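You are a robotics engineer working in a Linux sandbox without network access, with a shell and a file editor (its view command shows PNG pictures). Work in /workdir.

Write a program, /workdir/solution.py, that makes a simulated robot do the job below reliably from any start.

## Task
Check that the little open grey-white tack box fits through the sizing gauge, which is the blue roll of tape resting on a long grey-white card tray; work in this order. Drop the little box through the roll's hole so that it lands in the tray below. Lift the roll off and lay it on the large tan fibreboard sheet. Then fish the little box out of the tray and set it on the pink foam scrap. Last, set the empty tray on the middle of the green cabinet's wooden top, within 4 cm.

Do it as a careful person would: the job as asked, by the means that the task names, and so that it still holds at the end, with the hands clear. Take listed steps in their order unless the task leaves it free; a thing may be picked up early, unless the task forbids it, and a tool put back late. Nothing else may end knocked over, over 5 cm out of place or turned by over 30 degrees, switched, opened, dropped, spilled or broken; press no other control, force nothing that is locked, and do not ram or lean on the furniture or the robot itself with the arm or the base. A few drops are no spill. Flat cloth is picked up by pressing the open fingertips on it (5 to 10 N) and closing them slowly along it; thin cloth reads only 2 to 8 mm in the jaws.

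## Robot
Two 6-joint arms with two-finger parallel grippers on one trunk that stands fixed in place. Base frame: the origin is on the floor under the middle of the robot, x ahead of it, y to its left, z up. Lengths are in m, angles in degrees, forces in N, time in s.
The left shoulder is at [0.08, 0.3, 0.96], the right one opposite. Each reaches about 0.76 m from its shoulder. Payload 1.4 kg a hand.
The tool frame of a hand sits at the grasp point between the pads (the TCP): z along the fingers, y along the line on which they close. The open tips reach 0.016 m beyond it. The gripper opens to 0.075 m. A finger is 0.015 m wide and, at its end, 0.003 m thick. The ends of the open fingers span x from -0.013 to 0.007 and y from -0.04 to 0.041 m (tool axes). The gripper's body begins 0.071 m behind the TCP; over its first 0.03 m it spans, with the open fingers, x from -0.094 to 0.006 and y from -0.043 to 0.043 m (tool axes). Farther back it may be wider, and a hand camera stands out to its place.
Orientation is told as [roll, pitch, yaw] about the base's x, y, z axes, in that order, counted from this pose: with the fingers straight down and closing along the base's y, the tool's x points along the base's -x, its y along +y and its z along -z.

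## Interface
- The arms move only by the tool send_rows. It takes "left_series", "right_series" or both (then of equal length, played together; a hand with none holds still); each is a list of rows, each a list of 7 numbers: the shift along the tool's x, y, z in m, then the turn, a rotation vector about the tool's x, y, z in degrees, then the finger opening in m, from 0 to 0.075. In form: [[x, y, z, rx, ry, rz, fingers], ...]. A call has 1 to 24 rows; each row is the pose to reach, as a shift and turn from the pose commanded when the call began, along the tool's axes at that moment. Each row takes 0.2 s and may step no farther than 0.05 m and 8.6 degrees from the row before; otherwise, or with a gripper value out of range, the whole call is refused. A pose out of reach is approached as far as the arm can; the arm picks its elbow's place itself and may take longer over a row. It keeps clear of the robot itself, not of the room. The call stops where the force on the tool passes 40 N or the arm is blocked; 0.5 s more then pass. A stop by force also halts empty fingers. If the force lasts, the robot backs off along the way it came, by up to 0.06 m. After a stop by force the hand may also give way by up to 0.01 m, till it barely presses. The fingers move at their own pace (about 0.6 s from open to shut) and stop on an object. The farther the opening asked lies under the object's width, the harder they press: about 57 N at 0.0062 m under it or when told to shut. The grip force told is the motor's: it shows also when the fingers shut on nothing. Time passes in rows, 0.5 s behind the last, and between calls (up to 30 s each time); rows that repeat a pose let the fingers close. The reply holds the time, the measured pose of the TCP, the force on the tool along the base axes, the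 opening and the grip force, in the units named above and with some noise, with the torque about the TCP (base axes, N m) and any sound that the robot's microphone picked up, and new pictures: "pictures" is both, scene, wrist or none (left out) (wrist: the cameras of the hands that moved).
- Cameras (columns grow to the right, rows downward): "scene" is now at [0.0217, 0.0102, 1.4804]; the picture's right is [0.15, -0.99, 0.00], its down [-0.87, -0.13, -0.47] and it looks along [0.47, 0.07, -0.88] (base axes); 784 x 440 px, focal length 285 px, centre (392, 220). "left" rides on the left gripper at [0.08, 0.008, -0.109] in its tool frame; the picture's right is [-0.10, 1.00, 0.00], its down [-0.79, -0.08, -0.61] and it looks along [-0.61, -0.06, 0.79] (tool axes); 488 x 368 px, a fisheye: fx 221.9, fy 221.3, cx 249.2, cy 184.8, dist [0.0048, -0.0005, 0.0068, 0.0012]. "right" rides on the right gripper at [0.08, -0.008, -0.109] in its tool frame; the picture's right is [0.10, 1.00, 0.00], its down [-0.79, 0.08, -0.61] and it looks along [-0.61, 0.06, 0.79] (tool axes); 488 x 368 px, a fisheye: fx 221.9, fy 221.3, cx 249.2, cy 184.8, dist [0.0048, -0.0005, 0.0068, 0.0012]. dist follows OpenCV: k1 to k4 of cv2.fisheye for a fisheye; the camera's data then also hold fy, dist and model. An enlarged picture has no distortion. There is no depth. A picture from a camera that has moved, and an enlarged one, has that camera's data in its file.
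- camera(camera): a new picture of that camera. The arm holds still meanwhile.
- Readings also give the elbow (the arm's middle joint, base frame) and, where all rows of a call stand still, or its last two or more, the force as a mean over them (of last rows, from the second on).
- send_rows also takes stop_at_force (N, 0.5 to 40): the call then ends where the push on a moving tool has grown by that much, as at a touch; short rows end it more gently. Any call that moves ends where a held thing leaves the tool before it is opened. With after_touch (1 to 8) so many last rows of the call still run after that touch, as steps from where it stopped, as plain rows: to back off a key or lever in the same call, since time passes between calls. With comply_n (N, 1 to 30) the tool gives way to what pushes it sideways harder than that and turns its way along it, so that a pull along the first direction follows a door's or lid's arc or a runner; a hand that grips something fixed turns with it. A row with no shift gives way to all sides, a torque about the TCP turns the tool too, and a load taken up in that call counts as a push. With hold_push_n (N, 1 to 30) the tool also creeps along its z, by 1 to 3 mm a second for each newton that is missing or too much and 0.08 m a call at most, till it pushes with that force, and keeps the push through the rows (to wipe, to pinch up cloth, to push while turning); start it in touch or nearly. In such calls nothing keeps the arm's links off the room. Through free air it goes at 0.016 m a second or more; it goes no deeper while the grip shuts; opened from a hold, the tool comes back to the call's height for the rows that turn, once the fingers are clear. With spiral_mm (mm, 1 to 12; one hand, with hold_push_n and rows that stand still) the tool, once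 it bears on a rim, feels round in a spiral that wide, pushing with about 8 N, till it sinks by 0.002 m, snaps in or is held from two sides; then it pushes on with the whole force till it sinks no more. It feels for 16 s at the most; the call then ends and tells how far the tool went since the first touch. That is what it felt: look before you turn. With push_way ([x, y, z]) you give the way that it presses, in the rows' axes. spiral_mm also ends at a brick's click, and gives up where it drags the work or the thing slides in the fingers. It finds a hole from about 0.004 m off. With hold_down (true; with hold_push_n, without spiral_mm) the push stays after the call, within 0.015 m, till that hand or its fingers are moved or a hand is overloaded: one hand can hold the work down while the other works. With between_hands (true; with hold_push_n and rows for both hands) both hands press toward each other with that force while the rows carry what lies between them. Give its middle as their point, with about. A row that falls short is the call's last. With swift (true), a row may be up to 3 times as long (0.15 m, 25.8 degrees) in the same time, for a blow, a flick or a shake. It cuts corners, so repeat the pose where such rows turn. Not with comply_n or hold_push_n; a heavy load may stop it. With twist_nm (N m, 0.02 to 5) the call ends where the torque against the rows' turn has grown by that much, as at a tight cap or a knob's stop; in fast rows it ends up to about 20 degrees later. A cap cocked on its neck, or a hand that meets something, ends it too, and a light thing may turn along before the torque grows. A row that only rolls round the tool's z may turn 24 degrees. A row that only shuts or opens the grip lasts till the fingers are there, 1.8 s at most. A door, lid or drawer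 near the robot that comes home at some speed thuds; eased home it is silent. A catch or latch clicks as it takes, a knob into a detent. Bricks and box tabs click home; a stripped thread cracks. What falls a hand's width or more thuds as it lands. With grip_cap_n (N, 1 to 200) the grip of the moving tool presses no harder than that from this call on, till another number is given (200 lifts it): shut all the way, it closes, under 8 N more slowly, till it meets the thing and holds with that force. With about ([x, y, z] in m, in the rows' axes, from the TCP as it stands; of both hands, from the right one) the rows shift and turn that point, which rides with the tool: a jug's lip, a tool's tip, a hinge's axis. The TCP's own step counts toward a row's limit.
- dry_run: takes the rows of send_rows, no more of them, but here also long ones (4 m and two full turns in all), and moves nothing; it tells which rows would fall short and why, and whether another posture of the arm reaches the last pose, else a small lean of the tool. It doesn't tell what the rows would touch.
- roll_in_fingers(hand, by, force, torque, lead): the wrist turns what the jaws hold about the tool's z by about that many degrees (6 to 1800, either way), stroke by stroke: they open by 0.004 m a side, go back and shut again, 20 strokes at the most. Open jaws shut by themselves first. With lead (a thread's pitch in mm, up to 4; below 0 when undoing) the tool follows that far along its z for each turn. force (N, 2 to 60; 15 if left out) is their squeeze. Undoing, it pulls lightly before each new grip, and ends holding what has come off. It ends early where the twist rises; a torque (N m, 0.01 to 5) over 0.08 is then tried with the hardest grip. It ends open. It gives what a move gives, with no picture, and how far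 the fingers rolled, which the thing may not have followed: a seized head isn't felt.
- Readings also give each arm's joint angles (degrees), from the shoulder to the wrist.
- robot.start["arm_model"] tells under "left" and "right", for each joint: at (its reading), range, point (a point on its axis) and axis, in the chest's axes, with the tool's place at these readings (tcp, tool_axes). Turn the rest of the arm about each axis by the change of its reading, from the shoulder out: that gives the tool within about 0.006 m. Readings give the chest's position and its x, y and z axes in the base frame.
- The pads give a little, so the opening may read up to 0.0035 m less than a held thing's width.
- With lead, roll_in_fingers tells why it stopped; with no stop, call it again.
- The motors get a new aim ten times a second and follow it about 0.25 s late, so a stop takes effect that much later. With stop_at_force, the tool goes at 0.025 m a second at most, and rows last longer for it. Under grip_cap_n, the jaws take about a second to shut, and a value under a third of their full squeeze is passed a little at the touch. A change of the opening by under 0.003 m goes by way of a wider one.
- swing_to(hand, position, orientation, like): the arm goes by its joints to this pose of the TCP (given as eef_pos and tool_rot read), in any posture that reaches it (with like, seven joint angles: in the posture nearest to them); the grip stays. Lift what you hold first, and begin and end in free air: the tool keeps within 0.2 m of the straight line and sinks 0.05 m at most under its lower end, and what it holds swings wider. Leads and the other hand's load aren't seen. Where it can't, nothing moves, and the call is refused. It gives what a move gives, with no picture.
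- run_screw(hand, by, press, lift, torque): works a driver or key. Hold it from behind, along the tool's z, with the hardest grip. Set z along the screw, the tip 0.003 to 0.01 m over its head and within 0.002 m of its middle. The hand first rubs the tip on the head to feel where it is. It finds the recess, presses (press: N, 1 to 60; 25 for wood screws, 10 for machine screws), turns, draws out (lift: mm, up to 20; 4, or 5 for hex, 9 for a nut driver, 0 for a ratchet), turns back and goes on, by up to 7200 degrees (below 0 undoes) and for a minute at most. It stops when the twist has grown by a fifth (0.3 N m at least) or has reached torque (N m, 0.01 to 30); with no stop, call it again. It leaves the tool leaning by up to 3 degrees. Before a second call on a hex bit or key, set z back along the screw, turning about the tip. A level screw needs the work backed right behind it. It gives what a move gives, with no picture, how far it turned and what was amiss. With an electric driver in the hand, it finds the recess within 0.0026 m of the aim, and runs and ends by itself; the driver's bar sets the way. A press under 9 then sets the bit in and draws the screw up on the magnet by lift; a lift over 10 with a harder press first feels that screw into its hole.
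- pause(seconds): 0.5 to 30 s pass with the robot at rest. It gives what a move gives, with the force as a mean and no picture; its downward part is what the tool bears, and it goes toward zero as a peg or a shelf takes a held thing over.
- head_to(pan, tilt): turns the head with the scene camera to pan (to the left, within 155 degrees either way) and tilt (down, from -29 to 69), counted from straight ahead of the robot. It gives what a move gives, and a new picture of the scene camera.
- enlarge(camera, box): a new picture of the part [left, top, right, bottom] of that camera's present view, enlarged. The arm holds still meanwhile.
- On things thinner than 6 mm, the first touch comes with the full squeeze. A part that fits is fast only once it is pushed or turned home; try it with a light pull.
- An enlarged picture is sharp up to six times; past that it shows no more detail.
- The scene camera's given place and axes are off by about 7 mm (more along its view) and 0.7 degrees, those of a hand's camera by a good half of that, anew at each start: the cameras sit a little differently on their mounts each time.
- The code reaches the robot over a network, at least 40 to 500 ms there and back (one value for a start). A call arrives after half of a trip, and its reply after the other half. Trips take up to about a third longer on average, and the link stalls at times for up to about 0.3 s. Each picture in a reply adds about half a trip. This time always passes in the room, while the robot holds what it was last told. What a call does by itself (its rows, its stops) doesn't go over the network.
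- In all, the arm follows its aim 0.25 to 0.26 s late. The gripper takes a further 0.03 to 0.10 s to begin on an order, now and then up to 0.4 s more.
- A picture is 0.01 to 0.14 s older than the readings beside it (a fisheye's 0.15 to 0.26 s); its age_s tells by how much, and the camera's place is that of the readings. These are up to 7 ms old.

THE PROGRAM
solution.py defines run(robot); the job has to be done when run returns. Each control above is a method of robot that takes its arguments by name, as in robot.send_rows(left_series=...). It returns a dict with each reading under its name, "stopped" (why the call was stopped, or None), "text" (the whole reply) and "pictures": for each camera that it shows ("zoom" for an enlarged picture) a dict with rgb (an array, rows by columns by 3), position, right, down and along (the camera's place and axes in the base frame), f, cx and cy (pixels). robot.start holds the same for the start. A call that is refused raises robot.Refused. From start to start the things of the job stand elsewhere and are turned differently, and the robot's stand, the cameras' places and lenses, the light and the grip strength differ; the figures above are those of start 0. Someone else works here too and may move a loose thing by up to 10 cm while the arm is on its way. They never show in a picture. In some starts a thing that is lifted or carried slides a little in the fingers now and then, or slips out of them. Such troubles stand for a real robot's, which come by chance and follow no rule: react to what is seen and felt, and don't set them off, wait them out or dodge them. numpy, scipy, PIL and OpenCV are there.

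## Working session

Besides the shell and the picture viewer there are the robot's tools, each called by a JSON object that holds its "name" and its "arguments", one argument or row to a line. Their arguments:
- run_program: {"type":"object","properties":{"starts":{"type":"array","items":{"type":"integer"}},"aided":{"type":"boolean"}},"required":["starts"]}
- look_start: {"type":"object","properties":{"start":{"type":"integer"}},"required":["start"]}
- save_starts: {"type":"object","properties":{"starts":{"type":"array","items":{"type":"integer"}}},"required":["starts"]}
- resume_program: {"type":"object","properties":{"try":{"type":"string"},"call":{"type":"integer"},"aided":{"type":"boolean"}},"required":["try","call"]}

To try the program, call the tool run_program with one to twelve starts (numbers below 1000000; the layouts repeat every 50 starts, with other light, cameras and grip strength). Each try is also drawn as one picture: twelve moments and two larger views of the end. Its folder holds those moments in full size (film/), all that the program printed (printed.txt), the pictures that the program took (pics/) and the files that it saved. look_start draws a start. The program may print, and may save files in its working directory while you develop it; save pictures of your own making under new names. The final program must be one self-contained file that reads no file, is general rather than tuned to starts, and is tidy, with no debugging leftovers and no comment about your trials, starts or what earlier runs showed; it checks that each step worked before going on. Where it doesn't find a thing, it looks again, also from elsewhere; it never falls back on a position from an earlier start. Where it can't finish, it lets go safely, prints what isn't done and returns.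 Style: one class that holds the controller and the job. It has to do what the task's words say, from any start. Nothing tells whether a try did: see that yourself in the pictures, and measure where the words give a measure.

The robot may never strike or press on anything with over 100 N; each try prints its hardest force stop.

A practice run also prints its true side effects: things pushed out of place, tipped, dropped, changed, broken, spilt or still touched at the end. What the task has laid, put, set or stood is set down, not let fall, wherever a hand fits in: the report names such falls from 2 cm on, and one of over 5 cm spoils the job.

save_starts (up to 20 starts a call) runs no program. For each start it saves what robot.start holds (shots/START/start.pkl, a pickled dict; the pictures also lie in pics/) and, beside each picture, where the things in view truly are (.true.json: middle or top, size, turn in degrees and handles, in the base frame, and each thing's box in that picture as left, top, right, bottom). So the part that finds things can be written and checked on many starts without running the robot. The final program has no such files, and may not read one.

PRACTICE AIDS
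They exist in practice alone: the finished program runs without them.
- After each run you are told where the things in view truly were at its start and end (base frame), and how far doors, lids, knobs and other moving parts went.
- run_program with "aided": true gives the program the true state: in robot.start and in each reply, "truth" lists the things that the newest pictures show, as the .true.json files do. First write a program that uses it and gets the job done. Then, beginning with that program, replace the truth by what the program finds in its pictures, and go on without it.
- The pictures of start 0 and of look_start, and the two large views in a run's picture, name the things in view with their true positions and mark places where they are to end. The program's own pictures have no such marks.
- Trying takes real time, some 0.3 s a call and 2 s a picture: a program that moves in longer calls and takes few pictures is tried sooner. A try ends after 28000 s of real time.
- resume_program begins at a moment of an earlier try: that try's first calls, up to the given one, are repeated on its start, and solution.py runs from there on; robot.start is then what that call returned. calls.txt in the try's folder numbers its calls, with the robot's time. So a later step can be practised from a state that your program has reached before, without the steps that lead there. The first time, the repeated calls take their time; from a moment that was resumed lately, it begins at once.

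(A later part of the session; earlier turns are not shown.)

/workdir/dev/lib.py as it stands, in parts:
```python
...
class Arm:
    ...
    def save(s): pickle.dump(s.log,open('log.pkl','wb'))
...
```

{"name": "run_program", "arguments": {
  "starts": [139,189,157,207,121,129,167,106,109,125,138,84],
  "aided": true
}}

```text
start 139: the program ran to its end; ended at 319 s after 206 calls; force stops 0; side effects: none; picture: runs/013_start139/film.png
truly, at the start (base frame, m): small tack box middle [0.509, -0.007, 0.878], turned -157.0 degrees; white card tray middle [0.65, -0.159, 0.885], turned -180.0 degrees; masking tape middle [0.65, -0.159, 0.912], turned 180.0 degrees; tan fibreboard sheet middle [0.758, 0.022, 0.871], turned 14.0 degrees; pink foam offcut middle [0.684, -0.387, 0.871], turned 12.0 degrees; top green cabinet drawer middle [0.692, -0.2, 0.744], slid to 0.0 (shut 0.0, open 0.445); second green cabinet drawer middle [0.692, -0.2, 0.609], slid to 0.0 (shut 0.0, open 0.445)
truly, at the end (base frame, m): small tack box middle [0.687, -0.383, 0.88], turned -170.0 degrees; white card tray middle [0.765, -0.198, 0.885], turned 161.0 degrees; masking tape middle [0.71, -0.008, 0.884], turned -153.0 degrees; tan fibreboard sheet middle [0.767, 0.022, 0.871], turned 12.0 degrees; pink foam offcut middle [0.685, -0.388, 0.871], turned 12.0 degrees; green cabinet worktop top [0.758, -0.2, 0.87], turned -90.0 degrees
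truly, parts that move: top green cabinet drawer slides from 0 (shut) to 445 (open) mm: 0 at the start, 0 to 0 on the way, 0 at the end; second green cabinet drawer slides from 0 (shut) to 445 (open) mm: 0 at the start, 0 to 0 on the way, 0 at the end; third green cabinet drawer slides from 0 (shut) to 445 (open) mm: 0 at the start, 0 to 0 on the way, 0 at the end
Done: the box passed the gauge, and roll, box and tray are in their places.

start 189: the program ran to its end; ended at 408 s after 247 calls; force stops 0; side effects: none; picture: runs/013_start189/film.png
truly, at the start (base frame, m): small tack box middle [0.509, -0.007, 0.878], turned -157.0 degrees; white card tray middle [0.65, -0.159, 0.885], turned -180.0 degrees; masking tape middle [0.65, -0.159, 0.912], turned 180.0 degrees; tan fibreboard sheet middle [0.758, 0.022, 0.871], turned 14.0 degrees; pink foam offcut middle [0.684, -0.387, 0.871], turned 12.0 degrees; top green cabinet drawer middle [0.692, -0.2, 0.744], slid to 0.0 (shut 0.0, open 0.445); second green cabinet drawer middle [0.692, -0.2, 0.609], slid to 0.0 (shut 0.0, open 0.445)
truly, at the end (base frame, m): small tack box middle [0.688, -0.385, 0.88], turned -171.0 degrees; white card tray middle [0.761, -0.196, 0.885], turned -148.0 degrees; masking tape middle [0.711, -0.018, 0.884], turned -180.0 degrees; tan fibreboard sheet middle [0.766, 0.024, 0.871], turned 13.0 degrees; pink foam offcut middle [0.686, -0.388, 0.871], turned 12.0 degrees; green cabinet worktop top [0.758, -0.2, 0.87], turned -90.0 degrees
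truly, parts that move: top green cabinet drawer slides from 0 (shut) to 445 (open) mm: 0 at the start, 0 to 0 on the way, 0 at the end; second green cabinet drawer slides from 0 (shut) to 445 (open) mm: 0 at the start, 0 to 0 on the way, 0 at the end; third green cabinet drawer slides from 0 (shut) to 445 (open) mm: 0 at the start, 0 to 0 on the way, 0 at the end
GIVE UP 89 ('right', 'roll')
Done: the box passed the gauge, and roll, box and tray are in their places.

start 157: the program ran to its end; ended at 325 s after 283 calls; force stops 0; side effects: none; picture: runs/013_start157/film.png
truly, at the start (base frame, m): small tack box middle [0.435, 0.103, 0.878], turned 31.0 degrees; white card tray middle [0.652, 0.055, 0.885], turned -135.0 degrees; masking tape middle [0.652, 0.055, 0.912], turned -135.0 degrees; tan fibreboard sheet middle [0.573, 0.238, 0.871], turned -119.0 degrees; pink foam offcut middle [0.77, -0.159, 0.871], turned 123.0 degrees; green cabinet worktop top [0.748, 0.112, 0.87], turned -45.0 degrees; top green cabinet drawer middle [0.701, 0.065, 0.744], slid to 0.0 (shut 0.0, open 0.445)
truly, at the end (base frame, m): small tack box middle [0.739, -0.157, 0.88], turned 10.0 degrees; white card tray middle [0.74, 0.117, 0.885], turned -121.0 degrees; masking tape middle [0.568, 0.249, 0.884], turned -117.0 degrees; tan fibreboard sheet middle [0.573, 0.238, 0.871], turned -119.0 degrees; pink foam offcut middle [0.771, -0.159, 0.871], turned 123.0 degrees; green cabinet worktop top [0.748, 0.112, 0.87], turned -45.0 degrees
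truly, parts that move: top green cabinet drawer slides from 0 (shut) to 445 (open) mm: 0 at the start, 0 to 0 on the way, 0 at the end; second green cabinet drawer slides from 0 (shut) to 445 (open) mm: 0 at the start, 0 to 0 on the way, 0 at the end; third green cabinet drawer slides from 0 (shut) to 445 (open) mm: 0 at the start, 0 to 0 on the way, 0 at the end
GIVE UP 87 ('left', 'roll')
GIVE UP 149 ('right', 'box')
Done: the box passed the gauge, and roll, box and tray are in their places.

start 207: the program ran to its end; ended at 217 s after 203 calls; force stops 0; side effects: none; picture: runs/013_start207/film.png
truly, at the start (base frame, m): small tack box middle [0.435, 0.103, 0.878], turned 31.0 degrees; white card tray middle [0.652, 0.055, 0.885], turned -135.0 degrees; masking tape middle [0.652, 0.055, 0.912], turned -135.0 degrees; tan fibreboard sheet middle [0.573, 0.238, 0.871], turned -119.0 degrees; pink foam offcut middle [0.77, -0.159, 0.871], turned 123.0 degrees; green cabinet worktop top [0.748, 0.112, 0.87], turned -45.0 degrees; top green cabinet drawer middle [0.701, 0.065, 0.744], slid to 0.0 (shut 0.0, open 0.445)
truly, at the end (base frame, m): small tack box middle [0.724, -0.151, 0.88], turned 20.0 degrees; white card tray middle [0.746, 0.117, 0.885], turned -121.0 degrees; masking tape middle [0.565, 0.246, 0.884], turned -75.0 degrees; tan fibreboard sheet middle [0.573, 0.238, 0.871], turned -120.0 degrees; pink foam offcut middle [0.773, -0.158, 0.871], turned 123.0 degrees; green cabinet worktop top [0.748, 0.112, 0.87], turned -45.0 degrees
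truly, parts that move: top green cabinet drawer slides from 0 (shut) to 445 (open) mm: 0 at the start, 0 to 0 on the way, 0 at the end; second green cabinet drawer slides from 0 (shut) to 445 (open) mm: 0 at the start, 0 to 0 on the way, 0 at the end; third green cabinet drawer slides from 0 (shut) to 445 (open) mm: 0 at the start, 0 to 0 on the way, 0 at the end
Done: the box passed the gauge, and roll, box and tray are in their places.

start 121: the program ran to its end; ended at 312 s after 252 calls; force stops 0; side effects: none; picture: runs/013_start121/film.png
truly, at the start (base frame, m): small tack box middle [0.53, -0.002, 0.878], turned -51.0 degrees; white card tray middle [0.65, -0.151, 0.885], turned -180.0 degrees; masking tape middle [0.65, -0.151, 0.912], turned 180.0 degrees; tan fibreboard sheet middle [0.7, -0.001, 0.871], turned -179.0 degrees; pink foam offcut middle [0.596, -0.428, 0.871], turned -34.0 degrees; top green cabinet drawer middle [0.692, -0.2, 0.744], slid to 0.0 (shut 0.0, open 0.445); second green cabinet drawer middle [0.692, -0.2, 0.609], slid to 0.0 (shut 0.0, open 0.445)
truly, at the end (base frame, m): small tack box middle [0.612, -0.426, 0.88], turned 10.0 degrees; white card tray middle [0.756, -0.198, 0.885], turned -150.0 degrees; masking tape middle [0.684, 0.022, 0.884], turned -140.0 degrees; tan fibreboard sheet middle [0.704, -0.003, 0.871], turned -179.0 degrees; pink foam offcut middle [0.598, -0.428, 0.871], turned -34.0 degrees; green cabinet worktop top [0.758, -0.2, 0.87], turned -90.0 degrees
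truly, parts that move: top green cabinet drawer slides from 0 (shut) to 445 (open) mm: 0 at the start, 0 to 0 on the way, 0 at the end; second green cabinet drawer slides from 0 (shut) to 445 (open) mm: 0 at the start, 0 to 0 on the way, 0 at the end; third green cabinet drawer slides from 0 (shut) to 445 (open) mm: 0 at the start, 0 to 0 on the way, 0 at the end
GIVE UP 95 ('right', 'roll')
Done: the box passed the gauge, and roll, box and tray are in their places.

start 129: the program ran to its end; ended at 195 s after 178 calls; force stops 0; side effects: none; picture: runs/013_start129/film.png
truly, at the start (base frame, m): small tack box middle [0.501, -0.108, 0.878], turned -3.0 degrees; white card tray middle [0.6, 0.007, 0.885], turned -90.0 degrees; masking tape middle [0.6, 0.007, 0.912], turned -90.0 degrees; tan fibreboard sheet middle [0.383, 0.035, 0.871], turned -8.0 degrees; pink foam offcut middle [0.71, -0.047, 0.871], turned -96.0 degrees; green cabinet worktop top [0.6, 0.158, 0.87], turned 0.0 degrees; packet of tacks middle [0.8, 0.207, 0.873], turned -90.0 degrees; top green cabinet drawer middle [0.6, 0.092, 0.744], slid to 0.0 (shut 0.0, open 0.445)
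truly, at the end (base frame, m): small tack box middle [0.696, -0.046, 0.88], turned -82.0 degrees; white card tray middle [0.603, 0.153, 0.885], turned -51.0 degrees; masking tape middle [0.373, 0.028, 0.884], turned 178.0 degrees; tan fibreboard sheet middle [0.383, 0.035, 0.871], turned -8.0 degrees; pink foam offcut middle [0.713, -0.046, 0.871], turned -96.0 degrees; green cabinet worktop top [0.6, 0.158, 0.87], turned 0.0 degrees
truly, parts that move: top green cabinet drawer slides from 0 (shut) to 445 (open) mm: 0 at the start, 0 to 0 on the way, 0 at the end; second green cabinet drawer slides from 0 (shut) to 445 (open) mm: 0 at the start, 0 to 0 on the way, 0 at the end; third green cabinet drawer slides from 0 (shut) to 445 (open) mm: 0 at the start, 0 to 0 on the way, 0 at the end
Done: the box passed the gauge, and roll, box and tray are in their places.

start 167: the program ran to its end; ended at 260 s after 193 calls; force stops 0; side effects: none; picture: runs/013_start167/film.png
truly, at the start (base frame, m): small tack box middle [0.537, -0.175, 0.878], turned 86.0 degrees; white card tray middle [0.585, -0.052, 0.885], turned -135.0 degrees; masking tape middle [0.585, -0.052, 0.912], turned -135.0 degrees; tan fibreboard sheet middle [0.522, 0.143, 0.871], turned 137.0 degrees; pink foam offcut middle [0.706, -0.125, 0.871], turned -59.0 degrees; green cabinet worktop top [0.642, 0.006, 0.87], turned -45.0 degrees; top green cabinet drawer middle [0.595, -0.041, 0.744], slid to 0.0 (shut 0.0, open 0.445); second green cabinet drawer middle [0.595, -0.041, 0.609], slid to 0.0 (shut 0.0, open 0.445)
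truly, at the end (base frame, m): small tack box middle [0.708, -0.128, 0.88], turned 20.0 degrees; white card tray middle [0.644, 0.009, 0.885], turned -120.0 degrees; masking tape middle [0.537, 0.146, 0.884], turned -141.0 degrees; tan fibreboard sheet middle [0.522, 0.143, 0.871], turned 137.0 degrees; pink foam offcut middle [0.71, -0.124, 0.871], turned -59.0 degrees; green cabinet worktop top [0.642, 0.006, 0.87], turned -45.0 degrees
truly, parts that move: top green cabinet drawer slides from 0 (shut) to 445 (open) mm: 0 at the start, 0 to 0 on the way, 0 at the end; second green cabinet drawer slides from 0 (shut) to 445 (open) mm: 0 at the start, 0 to 0 on the way, 0 at the end; third green cabinet drawer slides from 0 (shut) to 445 (open) mm: 0 at the start, 0 to 0 on the way, 0 at the end
Done: the box passed the gauge, and roll, box and tray are in their places.

start 106: the program ran to its end; ended at 229 s after 176 calls; force stops 0; side effects: none; picture: runs/013_start106/film.png
truly, at the start (base frame, m): small tack box middle [0.52, -0.096, 0.878], turned 147.0 degrees; white card tray middle [0.571, 0.006, 0.885], turned -135.0 degrees; masking tape middle [0.571, 0.006, 0.912], turned -135.0 degrees; tan fibreboard sheet middle [0.39, 0.102, 0.871], turned 40.0 degrees; pink foam offcut middle [0.703, -0.081, 0.871], turned 87.0 degrees; green cabinet worktop top [0.677, 0.112, 0.87], turned -45.0 degrees; top green cabinet drawer middle [0.631, 0.065, 0.744], slid to 0.0 (shut 0.0, open 0.445)
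truly, at the end (base frame, m): small tack box middle [0.697, -0.08, 0.88], turned -160.0 degrees; white card tray middle [0.68, 0.106, 0.885], turned -149.0 degrees; masking tape middle [0.389, 0.086, 0.884], turned -104.0 degrees; tan fibreboard sheet middle [0.39, 0.102, 0.871], turned 40.0 degrees; pink foam offcut middle [0.707, -0.08, 0.871], turned 86.0 degrees; green cabinet worktop top [0.677, 0.112, 0.87], turned -45.0 degrees
truly, parts that move: top green cabinet drawer slides from 0 (shut) to 445 (open) mm: 0 at the start, 0 to 0 on the way, 0 at the end; second green cabinet drawer slides from 0 (shut) to 445 (open) mm: 0 at the start, 0 to 0 on the way, 0 at the end; third green cabinet drawer slides from 0 (shut) to 445 (open) mm: 0 at the start, 0 to 0 on the way, 0 at the end
Done: the box passed the gauge, and roll, box and tray are in their places.

start 109: the program ran to its end; ended at 222 s after 187 calls; force stops 0; side effects: none; picture: runs/013_start109/film.png
truly, at the start (base frame, m): small tack box middle [0.527, 0.006, 0.878], turned 59.0 degrees; white card tray middle [0.65, -0.135, 0.885], turned -180.0 degrees; masking tape middle [0.65, -0.135, 0.912], turned 180.0 degrees; tan fibreboard sheet middle [0.681, 0.031, 0.871], turned 0.0 degrees; pink foam offcut middle [0.644, -0.391, 0.871], turned 23.0 degrees; green cabinet worktop top [0.758, -0.2, 0.87], turned -90.0 degrees; top green cabinet drawer middle [0.692, -0.2, 0.744], slid to 0.0 (shut 0.0, open 0.445); second green cabinet drawer middle [0.692, -0.2, 0.609], slid to 0.0 (shut 0.0, open 0.445)
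truly, at the end (base frame, m): small tack box middle [0.65, -0.386, 0.88], turned 31.0 degrees; white card tray middle [0.767, -0.197, 0.885], turned -151.0 degrees; masking tape middle [0.662, 0.011, 0.884], turned -159.0 degrees; tan fibreboard sheet middle [0.682, 0.031, 0.871], turned 0.0 degrees; pink foam offcut middle [0.649, -0.391, 0.871], turned 23.0 degrees; green cabinet worktop top [0.758, -0.2, 0.87], turned -90.0 degrees
truly, parts that move: top green cabinet drawer slides from 0 (shut) to 445 (open) mm: 0 at the start, 0 to 0 on the way, 0 at the end; second green cabinet drawer slides from 0 (shut) to 445 (open) mm: 0 at the start, 0 to 0 on the way, 0 at the end; third green cabinet drawer slides from 0 (shut) to 445 (open) mm: 0 at the start, 0 to 0 on the way, 0 at the end
Done: the box passed the gauge, and roll, box and tray are in their places.

start 125: the program ran to its end; ended at 273 s after 187 calls; force stops 0; side effects: none; picture: runs/013_start125/film.png
truly, at the start (base frame, m): small tack box middle [0.507, -0.084, 0.878], turned 39.0 degrees; white card tray middle [0.65, -0.132, 0.885], turned -180.0 degrees; masking tape middle [0.65, -0.132, 0.912], turned 180.0 degrees; tan fibreboard sheet middle [0.561, 0.099, 0.871], turned -63.0 degrees; pink foam offcut middle [0.674, -0.256, 0.871], turned -19.0 degrees; green cabinet worktop top [0.758, -0.1, 0.87], turned -90.0 degrees; top green cabinet drawer middle [0.692, -0.1, 0.744], slid to 0.0 (shut 0.0, open 0.445)
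truly, at the end (base frame, m): small tack box middle [0.688, -0.257, 0.88], turned 20.0 degrees; white card tray middle [0.756, -0.103, 0.885], turned -141.0 degrees; masking tape middle [0.542, 0.098, 0.884], turned -161.0 degrees; tan fibreboard sheet middle [0.561, 0.099, 0.871], turned -63.0 degrees; pink foam offcut middle [0.677, -0.255, 0.871], turned -19.0 degrees; green cabinet worktop top [0.758, -0.1, 0.87], turned -90.0 degrees
truly, parts that move: top green cabinet drawer slides from 0 (shut) to 445 (open) mm: 0 at the start, 0 to 0 on the way, 0 at the end; second green cabinet drawer slides from 0 (shut) to 445 (open) mm: 0 at the start, 0 to 0 on the way, 0 at the end; third green cabinet drawer slides from 0 (shut) to 445 (open) mm: 0 at the start, 0 to 0 on the way, 0 at the end
Done: the box passed the gauge, and roll, box and tray are in their places.

start 138: the program ran to its end; ended at 210 s after 193 calls; force stops 0; side effects: none; picture: runs/013_start138/film.png
truly, at the start (base frame, m): small tack box middle [0.423, -0.083, 0.878], turned 9.0 degrees; white card tray middle [0.547, 0.05, 0.885], turned -90.0 degrees; masking tape middle [0.547, 0.05, 0.912], turned -90.0 degrees; tan fibreboard sheet middle [0.387, 0.055, 0.871], turned 0.0 degrees; pink foam offcut middle [0.68, -0.075, 0.871], turned 80.0 degrees; green cabinet worktop top [0.6, 0.158, 0.87], turned 0.0 degrees; top green cabinet drawer middle [0.6, 0.092, 0.744], slid to 0.0 (shut 0.0, open 0.445); packet of tacks middle [0.747, 0.25, 0.873], turned -90.0 degrees; second green cabinet drawer middle [0.6, 0.092, 0.609], slid to 0.0 (shut 0.0, open 0.445)
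truly, at the end (base frame, m): small tack box middle [0.667, -0.071, 0.88], turned -69.0 degrees; white card tray middle [0.606, 0.166, 0.885], turned -71.0 degrees; masking tape middle [0.381, 0.04, 0.884], turned -7.0 degrees; tan fibreboard sheet middle [0.387, 0.055, 0.871], turned 0.0 degrees; pink foam offcut middle [0.681, -0.074, 0.871], turned 80.0 degrees; green cabinet worktop top [0.6, 0.158, 0.87], turned 0.0 degrees; top green cabinet drawer middle [0.6, 0.092, 0.744], slid to 0.0 (shut 0.0, open 0.445)
truly, parts that move: top green cabinet drawer slides from 0 (shut) to 445 (open) mm: 0 at the start, 0 to 0 on the way, 0 at the end; second green cabinet drawer slides from 0 (shut) to 445 (open) mm: 0 at the start, 0 to 0 on the way, 0 at the end; third green cabinet drawer slides from 0 (shut) to 445 (open) mm: 0 at the start, 0 to 0 on the way, 0 at the end
Done: the box passed the gauge, and roll, box and tray are in their places.

start 84: the program ran to its end; ended at 206 s after 188 calls; force stops 0; side effects: none; picture: runs/013_start84/film.png
truly, at the start (base frame, m): small tack box middle [0.403, -0.132, 0.878], turned 62.0 degrees; white card tray middle [0.499, -0.066, 0.885], turned -135.0 degrees; masking tape middle [0.499, -0.066, 0.912], turned -135.0 degrees; tan fibreboard sheet middle [0.345, 0.116, 0.871], turned 47.0 degrees; pink foam offcut middle [0.656, -0.279, 0.871], turned 19.0 degrees; green cabinet worktop top [0.607, 0.041, 0.87], turned -45.0 degrees; top green cabinet drawer middle [0.56, -0.006, 0.744], slid to 0.0 (shut 0.0, open 0.445); second green cabinet drawer middle [0.56, -0.006, 0.609], slid to 0.0 (shut 0.0, open 0.445); packet of tacks middle [0.782, -0.067, 0.873], turned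 -135.0 degrees
truly, at the end (base frame, m): small tack box middle [0.653, -0.277, 0.88], turned 90.0 degrees; white card tray middle [0.612, 0.036, 0.885], turned -159.0 degrees; masking tape middle [0.349, 0.102, 0.884], turned -45.0 degrees; tan fibreboard sheet middle [0.345, 0.116, 0.871], turned 47.0 degrees; pink foam offcut middle [0.656, -0.279, 0.871], turned 19.0 degrees; green cabinet worktop top [0.607, 0.041, 0.87], turned -45.0 degrees
truly, parts that move: top green cabinet drawer slides from 0 (shut) to 445 (open) mm: 0 at the start, 0 to 0 on the way, 0 at the end; second green cabinet drawer slides from 0 (shut) to 445 (open) mm: 0 at the start, 0 to 0 on the way, 0 at the end; third green cabinet drawer slides from 0 (shut) to 445 (open) mm: 0 at the start, 0 to 0 on the way, 0 at the end
Done: the box passed the gauge, and roll, box and tray are in their places.
```

```bash
cd /workdir; python dev/rep.py 013 200
```

```text
013_start84 box>roll:r t22 w36 | roll>sheet:r t26 w16 | box>foam:r t34 w50 | tray>top:l t30 w3
   [53] letgo box ERR[-6.8 -2.3 1.1]t3 ([0.5, -0.065, 0.908], [0.899, 0.918], 46.0)
   [128] STOP stopped in row 2 (right hand): the force on the tool changed by as much as was asked; the commanded pose now lies on the row's line, as far along as the tool got
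   [129] appr False (0.643 -0.276 0.889 h-0 s-0 t34) miss [-0.3 0.9 5.2] calls 2 F [-4.2 0.4 -1.1]
   [147] look tray True q0.85 [-0.9 15.8 -8.4] [3.5 3.4 -4.7] bias [12.2 -10.2 8.4] [0.1 -4.9 4.7] 
013_start106 box>roll:r t42 w36 | roll>sheet:r t38 w16 | box>foam:r t42 w2 | tray>top:l t34 w3
   [48] letgo box ERR[5.6 -7.4 0.4]t1 ([0.572, 0.005, 0.912], [0.903, 0.92], -134.0)
   [123] appr True (0.688 -0.075 0.891 h20 s-0 t50) miss [1.7 0.6 7.6] calls 4 F [6.5 3.7 2.7]
   [124] letgo box ERR[8.6 -6.0 0.0]t11 ([0.695, -0.081, 0.885], [0.872, 0.897], -160.0)
013_start109 box>roll:r t46 w36 | roll>sheet:r t46 w16 | box>foam:r t42 w2 | tray>top:r t46 w3
   [48] letgo box ERR[-3.9 -5.0 -0.2]t3 ([0.649, -0.137, 0.911], [0.902, 0.92], 0.0)
   [83] STOP stopped in row 2 (right hand): the force on the tool changed by as much as was asked; the commanded pose now lies on the row's line, as far along as the tool got
   [84] appr False (0.620 0.030 0.891 h50 s0 t50) miss [-1.3 -0.3 5.9] calls 2 F [2.7 1.2 0.6]
   [131] appr True (0.624 -0.382 0.892 h30 s-0 t42) miss [4.4 -1.3 6.8] calls 4 F [6.6 -1.7 1.4]
   [164] inhand False q0.77 [0.0 0.0 0.0] [-0.0 0.0 -0.0] gap 0.0022 ERR[-4.5 -7.3 -0.5]t1
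   [173] appr True (0.699 -0.198 0.890 h30 s-11 t48) miss [4.7 0.6 8.0] calls 4 F [5.1 0.0 2.8]
013_start121 box>roll:r t46 w50 | roll>sheet:r t46 w16 | roll>sheet:l t46 w16 | box>foam:r t48 w2 | tray>top:r t46 w3
   [41] appr True (0.656 -0.154 0.958 h55 s-0 t50) miss [1.2 0.8 14.0] calls 4 F [-7.2 0.4 -1.3]
   [76] appr True (0.641 -0.199 0.950 h-15 s0 t46) miss [1.4 -0.2 -16.2] calls 4 F [-1.0 -1.2 -1.5]
   [85] appr True (0.641 -0.199 0.944 h-15 s0 t46) miss [0.3 0.1 -13.4] calls 8 F [5.3 1.4 1.3]
   [91] appr True (0.641 -0.199 0.921 h-15 s0 t46) miss [-0.7 0.1 -11.6] calls 6 F [-1.5 -0.6 -1.4]
   [95] GIVE UP ('right', 'roll')
   [144] STOP stopped in row 2 (left hand): the force on the tool changed by as much as was asked; the commanded pose now lies on the row's line, as far along as the tool got
   [145] appr False (0.661 -0.014 0.891 h-40 s0 t52) miss [-0.9 -0.3 8.9] calls 2 F [-3.9 0.8 -1.8]
   [146] STOP stopped in row 1 (left hand): the force on the tool changed by as much as was asked; the commanded pose now lies on the row's line, as far along as the tool got
   [147] appr False (0.661 -0.014 0.891 h-40 s0 t52) miss [-2.4 0.9 9.2] calls 2 F [-7.7 3.1 -1.3]
   [188] appr True (0.605 -0.443 0.892 h10 s1 t46) miss [5.0 -0.9 6.0] calls 4 F [2.9 -1.4 1.2]
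   [225] inhand True q0.47 [2.8 -0.1 2.2] [-0.3 1.3 -0.3] gap 0.0022 ERR[6.3 -1.4 0.8]t1
   [228] inhand True q0.51 [0.9 -0.2 0.5] [0.1 0.8 -0.2] gap 0.0022 ERR[5.5 -3.8 1.5]t2
   [237] STOP stopped in row 1 (right hand): the force on the tool changed by as much as was asked; the commanded pose now lies on the row's line, as far along as the tool got
   [238] appr False (0.702 -0.192 0.896 h30 s-11 t48) miss [1.4 1.3 4.7] calls 2 F [2.8 1.0 1.4]
013_start125 box>roll:r t46 w36 | roll>sheet:r t46 w16 | box>foam:r t46 w2 | tray>top:r t46 w3
   [131] appr True (0.666 -0.252 0.891 h20 s-0 t46) miss [5.0 0.8 6.9] calls 4 F [2.3 -0.4 2.7]
013_start129 box>roll:r t46 w50 | roll>sheet:l t46 w16 | box>foam:r t42 w2 | tray>top:l t34 w3
   [124] appr True (0.699 -0.064 0.890 h10 s-1 t52) miss [4.0 2.2 5.2] calls 4 F [5.9 3.4 1.2]
   [125] letgo box ERR[5.6 5.5 -0.6]t12 ([0.701, -0.044, 0.883], [0.871, 0.895], -79.0)
013_start138 box>roll:l t38 w36 | roll>sheet:l t34 w16 | box>foam:r t38 w50 | tray>top:l t26 w3
   [18] look box True q0.88 [-18.3 -1.3 3.6] [0.2 -1.0 -0.7] bias [11.6 14.3 -3.6] [-0.8 0.5 0.7] 
   [105] look box True q0.82 b0.75 [-16.8 7.0 3.3] [1.8 -0.2 -2.2] bias [9.3 -15.6 -3.3] [-1.3 1.3 2.2] 
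   [130] STOP stopped in row 2 (right hand): the force on the tool changed by as much as was asked; the commanded pose now lies on the row's line, as far along as the tool got
   [131] appr False (0.655 -0.061 0.888 h20 s-0 t48) miss [1.6 0.1 12.9] calls 2 F [5.0 1.8 1.7]
   [132] STOP stopped in row 2 (right hand): the force on the tool changed by as much as was asked; the commanded pose now lies on the row's line, as far along as the tool got
   [133] appr False (0.655 -0.061 0.888 h20 s-0 t48) miss [-0.1 0.4 6.3] calls 2 F [-6.5 -2.0 0.2]
   [134] letgo box ERR[-8.6 12.7 -1.3]t9 ([0.666, -0.071, 0.884], [0.873, 0.895], -69.0)
013_start139 box>roll:r t42 w36 | roll>sheet:r t42 w16 | box>foam:r t42 w2 | tray>top:r t46 w3
   [77] appr True (0.617 -0.206 0.922 h-30 s-0 t42) miss [1.3 0.4 4.7] calls 6 F [-2.5 -1.3 -2.9]
   [100] STOP stopped in row 1 (right hand): the force on the tool changed by as much as was asked; the commanded pose now lies on the row's line, as far along as the tool got
   [101] appr False (0.690 -0.066 0.896 h-0 s-0 t56) miss [5.0 4.1 11.6] calls 5 F [-8.2 -4.8 0.1]
   [102] STOP stopped in row 2 (right hand): the force on the tool changed by as much as was asked; the commanded pose now lies on the row's line, as far along as the tool got
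   [103] appr False (0.690 -0.066 0.896 h-0 s-0 t56) miss [5.6 3.0 11.3] calls 2 F [-5.0 -1.2 -0.9]
   [104] letgo roll ERR[-2.6 -8.6 -0.1]t15 ([0.707, -0.008, 0.897], [0.866, 0.927], -152.0)
   [147] STOP stopped in row 2 (right hand): the force on the tool changed by as much as was asked; the commanded pose now lies on the row's line, as far along as the tool got
   [148] appr False (0.666 -0.374 0.892 h10 s0 t42) miss [1.0 0.7 3.3] calls 2 F [-3.4 0.8 -0.7]
013_start157 box>roll:l t46 w50 | roll>sheet:l t48 w16 | roll>sheet:l t48 w16 | box>foam:r t50 w2 | box>right:l t48 w50 | box>foam:r t46 w36 | tray>top:l t46 w3
   [41] appr True (0.642 0.053 0.956 h-40 s0 t50) miss [1.6 1.2 21.8] calls 4 F [-9.0 2.7 -3.1]
   [86] STOP stopped in row 3 (left hand): the held thing left the tool; the commanded pose is now the measured one
   [87] GIVE UP ('left', 'roll')
   [88] letgo roll ERR[-7.2 -11.3 42.8]t0 ([0.656, 0.06, 0.912], [0.9, 0.925], -132.0)
   [97] survey True 5 roll(0.650 0.053 0.912 y-0 t0)ERR[-6.1 -6.7 0.5]t0 tray(0.646 0.049 0.885 y46 t0)ERR[-6.0 -6.2 0.0]t0 box(0.645 0.060 0.882 y141 t0)ERR[-7.9 3.2 0.0]t0 
   [149] look box True q0.82 b0.74 [-7.8 -14.4 1.9] [0.5 0.9 0.9] bias [14.2 8.1 -1.9] [-0.9 -0.5 -0.9] 
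   [149] GIVE UP ('right', 'box')
   [283] survey True 8 roll(0.562 0.242 0.882 y0 t0)ERR[-6.3 -7.2 -1.5]t0 tray(0.732 0.111 0.885 y59 t0)ERR[-7.8 -6.4 0.0]t0 box(0.737 -0.163 0.878 y10 t0)ERR[-1.6 -6.1 -2.0]t0 
013_start167 box>roll:r t42 w36 | roll>sheet:r t46 w16 | box>foam:r t46 w2 | tray>top:r t38 w3
   [177] STOP stopped in row 2 (right hand): the force on the tool changed by as much as was asked; the commanded pose now lies on the row's line, as far along as the tool got
   [178] appr False (0.605 0.008 0.895 h60 s-12 t38) miss [1.3 0.9 5.3] calls 2 F [6.7 4.2 1.3]
013_start189 box>roll:r t42 w36 | roll>sheet:r t46 w16 | roll>sheet:r t42 w16 | box>foam:r t38 w2 | tray>top:r t46 w3
   [89] look sheet False q0.38 [0.0 0.0 0.0] [0.0 0.0 0.0] bias [8.6 8.3 7.6] [-2.5 -2.5 1.4]
   [89] GIVE UP ('right', 'roll')
   [131] look sheet False q0.40 [0.0 0.0 0.0] [0.0 0.0 0.0] bias [12.1 9.9 6.5] [-2.7 -3.2 1.4]
   [137] STOP stopped in row 2 (right hand): the force on the tool changed by as much as was asked; the commanded pose now lies on the row's line, as far along as the tool got
   [138] appr False (0.693 -0.073 0.891 h-0 s-0 t54) miss [7.6 3.3 13.6] calls 2 F [3.0 1.0 2.1]
   [141] STOP stopped in row 1 (right hand): the force on the tool changed by as much as was asked; the commanded pose now lies on the row's line, as far along as the tool got
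   [142] appr False (0.693 -0.073 0.891 h-0 s-0 t54) miss [4.4 1.6 13.6] calls 4 F [-12.5 -6.6 -1.5]
   [143] letgo roll ERR[-7.6 -6.3 4.7]t14 ([0.71, -0.018, 0.895], [0.868, 0.923], 180.0)
   [189] STOP stopped in row 2 (right hand): the force on the tool changed by as much as was asked; the commanded pose now lies on the row's line, as far along as the tool got
   [190] appr False (0.668 -0.372 0.892 h10 s-0 t42) miss [2.8 -1.5 5.1] calls 2 F [7.1 -0.5 2.4]
   [223] inhand True q0.77 [9.3 0.6 2.8] [0.1 15.8 -0.4] gap 0.0022 ERR[-12.1 -5.3 -11.8]t2
013_start207 box>roll:l t46 w50 | roll>sheet:l t48 w16 | box>foam:r t52 w2 | tray>top:l t46 w3
   [51] appr True (0.651 0.062 0.935 h-45 s1 t50) miss [2.4 -0.2 9.9] calls 6 F [2.5 -0.2 1.5]
   [62] survey True 5 roll(0.653 0.059 0.912 y-0 t0)ERR[1.2 3.9 0.5]t0 tray(0.653 0.059 0.885 y46 t0)ERR[0.9 4.0 0.0]t0 box(0.655 0.070 0.882 y134 t0)ERR[1.0 13.0 0.0]t0 
   [121] appr True (0.631 0.060 0.894 h44 s0 t52) miss [3.6 3.8 1.9] calls 6 F [7.6 4.3 1.8]
   [126] inhand True q0.51 [1.8 -0.0 0.5] [-0.0 2.3 0.0] gap 0.0021 ERR[5.1 6.2 1.4]t1
   [136] STOP stopped in row 2 (right hand): the force on the tool changed by as much as was asked; the commanded pose now lies on the row's line, as far along as the tool got
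   [137] appr False (0.712 -0.132 0.890 h20 s0 t50) miss [-0.3 -0.2 7.2] calls 2 F [-0.2 0.9 0.0]
   [138] STOP stopped in row 1 (right hand): the force on the tool changed by as much as was asked; the commanded pose now lies on the row's line, as far along as the tool got
   [139] appr False (0.712 -0.132 0.890 h20 s0 t50) miss [-0.4 -0.1 6.8] calls 2 F [-4.3 0.2 0.5]
   [185] STOP stopped in row 1 (left hand): the force on the tool changed by as much as was asked; the commanded pose now lies on the row's line, as far along as the tool got
   [186] appr False (0.701 0.075 0.888 h-30 s12 t50) miss [-0.7 1.1 9.1] calls 2 F [-1.6 1.2 0.5]
   [190] appr True (0.701 0.075 0.888 h-30 s12 t50) miss [3.1 -1.1 7.2] calls 4 F [6.8 -3.6 4.5]
```

View /workdir/runs/013_start189/film.png

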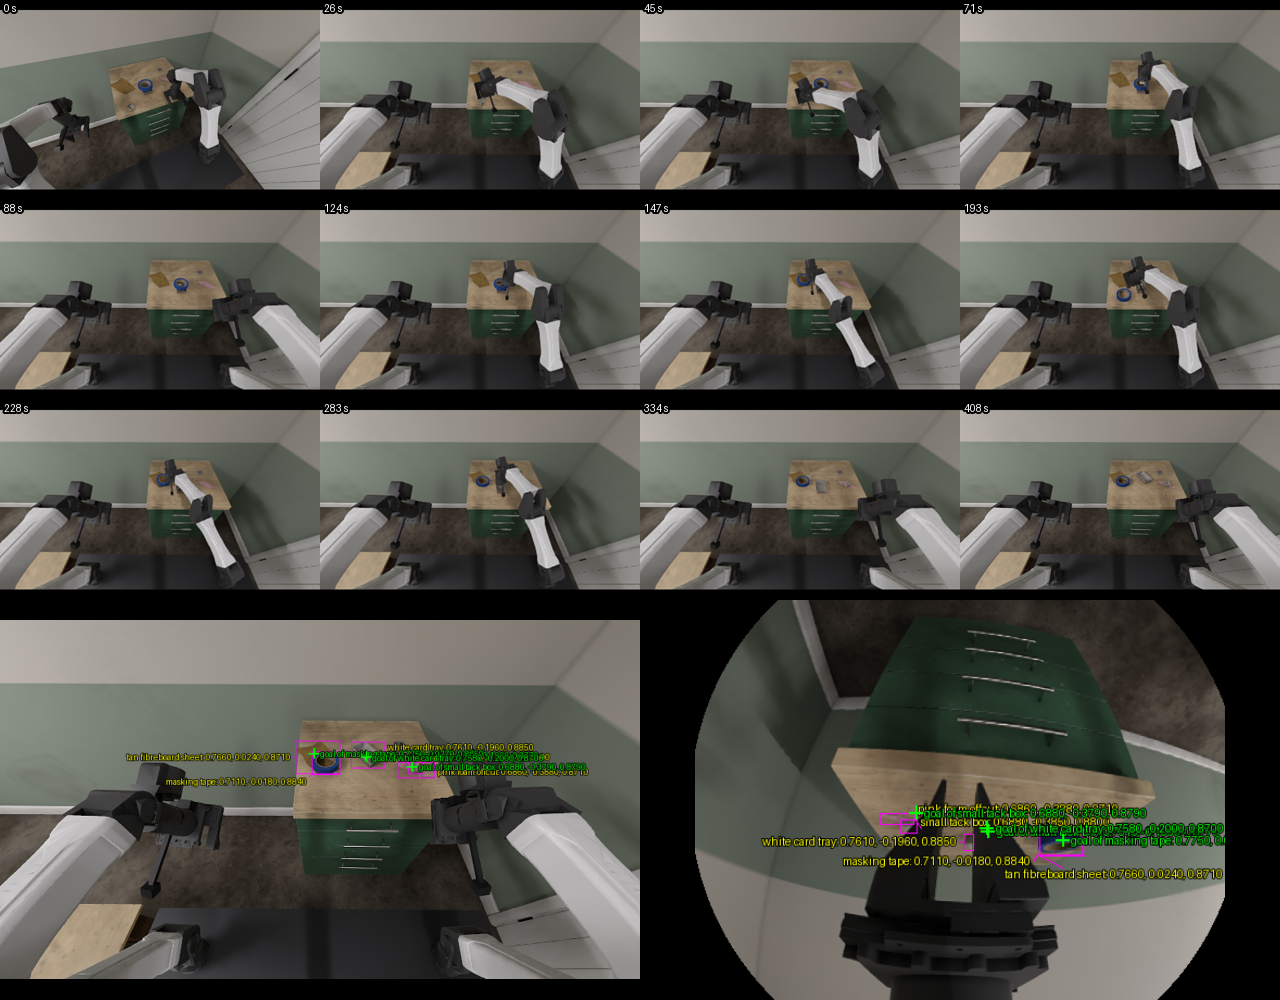

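```bash
cd /workdir; ls runs/013_start189/pics | tail -8; ls runs/013_start189/film; python - <<'E'
from PIL import Image
import glob
ims=[]
for r in ('013_start189','013_start139','013_start207','013_start157'):
    fs=sorted(glob.glob(f'runs/{r}/pics/*zoom*.png'))
    # the last overview picture
    best=None
    for f in fs[::-1][:8]:
        print(r,f,Image.open(f).size)
E
```

```text
281_zoom.json
281_zoom.png
282_zoom.json
282_zoom.png
283_zoom.json
283_zoom.png
284_zoom.json
284_zoom.png
00_0s.png
01_26s.png
02_45s.png
03_71s.png
04_88s.png
05_124s.png
06_147s.png
07_193s.png
08_228s.png
09_283s.png
10_334s.png
11_408s.png
013_start189 runs/013_start189/pics/284_zoom.png (784, 440)
013_start189 runs/013_start189/pics/283_zoom.png (784, 440)
013_start189 runs/013_start189/pics/282_zoom.png (784, 440)
013_start189 runs/013_start189/pics/281_zoom.png (784, 440)
013_start189 runs/013_start189/pics/280_zoom.png (784, 440)
013_start189 runs/013_start189/pics/263_zoom.png (488, 488)
013_start189 runs/013_start189/pics/258_zoom.png (488, 488)
013_start189 runs/013_start189/pics/244_zoom.png (488, 488)
013_start139 runs/013_start139/pics/239_zoom.png (784, 440)
013_start139 runs/013_start139/pics/238_zoom.png (784, 440)
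013_start139 runs/013_start139/pics/237_zoom.png (784, 440)
013_start139 runs/013_start139/pics/236_zoom.png (784, 440)
013_start139 runs/013_start139/pics/235_zoom.png (784, 440)
013_start139 runs/013_start139/pics/215_zoom.png (488, 488)
013_start139 runs/013_start139/pics/212_zoom.png (488, 488)
013_start139 runs/013_start139/pics/198_zoom.png (488, 488)
013_start207 runs/013_start207/pics/233_zoom.png (784, 440)
013_start207 runs/013_start207/pics/232_zoom.png (784, 440)
013_start207 runs/013_start207/pics/231_zoom.png (784, 440)
013_start207 runs/013_start207/pics/230_zoom.png (784, 440)
013_start207 runs/013_start207/pics/204_zoom.png (488, 488)
013_start207 runs/013_start207/pics/199_zoom.png (488, 488)
013_start207 runs/013_start207/pics/187_zoom.png (488, 488)
013_start207 runs/013_start207/pics/182_zoom.png (488, 488)
013_start157 runs/013_start157/pics/320_zoom.png (784, 440)
013_start157 runs/013_start157/pics/319_zoom.png (784, 440)
013_start157 runs/013_start157/pics/318_zoom.png (784, 440)
013_start157 runs/013_start157/pics/317_zoom.png (784, 440)
013_start157 runs/013_start157/pics/292_zoom.png (488, 488)
013_start157 runs/013_start157/pics/287_zoom.png (488, 488)
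013_start157 runs/013_start157/pics/275_zoom.png (488, 488)
013_start157 runs/013_start157/pics/272_zoom.png (488, 488)
```

```bash
cd /workdir; python - <<'E'
from PIL import Image
fs=['013_start189/pics/280_zoom.png','013_start139/pics/235_zoom.png','013_start207/pics/230_zoom.png','013_start157/pics/317_zoom.png']
W=Image.new('RGB',(1568,880))
for i,f in enumerate(fs): W.paste(Image.open('runs/'+f),((i%2)*784,(i//2)*440))
W.save('dev/a.png')
E
dev/lg 013_start189 60 150 210
```

```text
[63] survey True 8 roll(0.644 -0.164 0.912 y-0 t0)ERR[-6.1 -4.6 0.5]t0 tray(0.644 -0.165 0.885 y178 t0)ERR[-6.1 -6.3 0.0]t0 box(0.644 -0.163 0.882 y1 t0)ERR[-6.8 -3.8 0.0]t0 sheet(0.748 0.004 0.872 y0 t0) foam(
[63] plan roll sheet ('right', '(0.629 -0.209 0.921 h-15 s0 t46)', 0.046, 0.0165, 'sheet') 10.8s
[66]   look roll True q0.89  [1.3 -3.2 -0.7] [0.2 -0.2 0.0] bias [9.1 8.1 7.4] [-2.6 -2.1 1.4] 
[68]     appr True (0.629 -0.209 0.950 h-15 s0 t46) miss [-0.4 -2.3 -7.6] calls 2 F [5.0 1.6 0.6]
[69]   look roll True q0.89  [0.5 -0.1 -0.2] [-0.1 0.3 0.0] bias [8.6 8.3 7.6] [-2.5 -2.5 1.4] 
[73]     appr True (0.629 -0.209 0.944 h-15 s0 t46) miss [-0.5 -0.5 -4.9] calls 4 F [-1.6 -1.6 -3.7]
[79]     appr True (0.629 -0.209 0.921 h-15 s0 t46) miss [0.3 0.6 3.3] calls 6 F [-2.3 -0.9 -1.9]
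[81]   grip 0.0 0.0178 31.7
[84]   inhand True q0.79 [1.2 -1.0 3.4] [-0.2 -0.7 0.2] gap 0.0178 ERR[-5.7 -5.1 -0.1]t1
[88]   inhand True q0.83 [0.2 -0.4 0.4] [0.2 -0.2 -0.2] gap 0.0178 ERR[-2.5 -2.4 3.8]t9
[89]   look sheet False q0.38  [0.0 0.0 0.0] [0.0 0.0 0.0] bias [8.6 8.3 7.6] [-2.5 -2.5 1.4] ERR[-2.5 -2.4 3.8]t9
[89] GIVE UP ('right', 'roll')
[93]     appr True (0.568 -0.073 0.893 h20 s-0 t42) miss [1.8 -0.8 3.1] calls 2 F [3.6 2.2 2.7]
[94]   letgo roll ERR[-5.0 -3.7 0.9]t0 ([0.563, -0.025, 0.882], [0.87, 0.895], -149.0)
[96]   grip 0.033 0.0322 0.1
[105] survey True 7 roll(0.558 -0.029 0.882 y-0 t0)ERR[-5.2 -4.4 0.5]t0 tray(0.643 -0.163 0.885 y-0 t0)ERR[-6.7 -4.3 0.0]t0 box(0.645 -0.163 0.882 y1 t0)ERR[-6.2 -4.3 0.0]t0 sheet(0.748 0.004 0.872 y0 t0) foam(
[105] plan roll sheet ('right', '(0.579 -0.072 0.892 h30 s0 t42)', 0.046, 0.0165, 'sheet') 18.4s
[108]   look roll True q0.97  [-3.0 -3.2 1.6] [-0.3 0.8 0.0] bias [12.6 10.0 6.0] [-2.6 -3.3 1.4] 
[110]     appr True (0.579 -0.072 0.921 h30 s0 t42) miss [2.0 -1.6 7.0] calls 2 F [0.7 0.2 1.8]
[111]   look roll True q0.93  [0.4 0.3 -0.5] [0.1 -0.1 0.0] bias [12.1 9.9 6.5] [-2.7 -3.2 1.4] 
[117]     appr True (0.579 -0.072 0.915 h30 s0 t42) miss [-0.3 -0.7 -1.2] calls 6 F [1.6 -0.6 2.0]
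[121]     appr True (0.579 -0.072 0.892 h30 s0 t42) miss [0.5 0.8 0.5] calls 4 F [-0.2 -0.9 2.1]
[123]   grip 0.0 0.0192 31.9
[126]   inhand True q0.86 [-2.2 -1.1 -1.5] [-0.2 0.4 0.2] gap 0.0192 ERR[-5.0 -4.3 1.6]t3
[130]   inhand True q0.85 [0.1 0.1 -0.1] [-0.0 -0.2 0.0] gap 0.0192 ERR[-6.8 -5.0 4.5]t11
[131]   look sheet False q0.40  [0.0 0.0 0.0] [0.0 0.0 0.0] bias [12.1 9.9 6.5] [-2.7 -3.2 1.4] ERR[-6.8 -5.0 4.5]t11
[136]     appr True (0.693 -0.073 0.911 h-0 s-0 t54) miss [1.5 -0.2 1.6] calls 5 F [-5.8 -3.9 0.2]
[137] STOP stopped in row 2 (right hand): the force on the tool changed by as much as was asked; the commanded pose now lies on the row's line, as far along as the tool got
[138]     appr False (0.693 -0.073 0.891 h-0 s-0 t54) miss [7.6 3.3 13.6] calls 2 F [3.0 1.0 2.1]
[141] STOP stopped in row 1 (right hand): the force on the tool changed by as much as was asked; the commanded pose now lies on the row's line, as far along as the tool got
[142]     appr False (0.693 -0.073 0.891 h-0 s-0 t54) miss [4.4 1.6 13.6] calls 4 F [-12.5 -6.6 -1.5]
[143]   letgo roll ERR[-7.6 -6.3 4.7]t14 ([0.71, -0.018, 0.895], [0.868, 0.923], 180.0)
[145]   grip 0.033 0.0326 0.1
```

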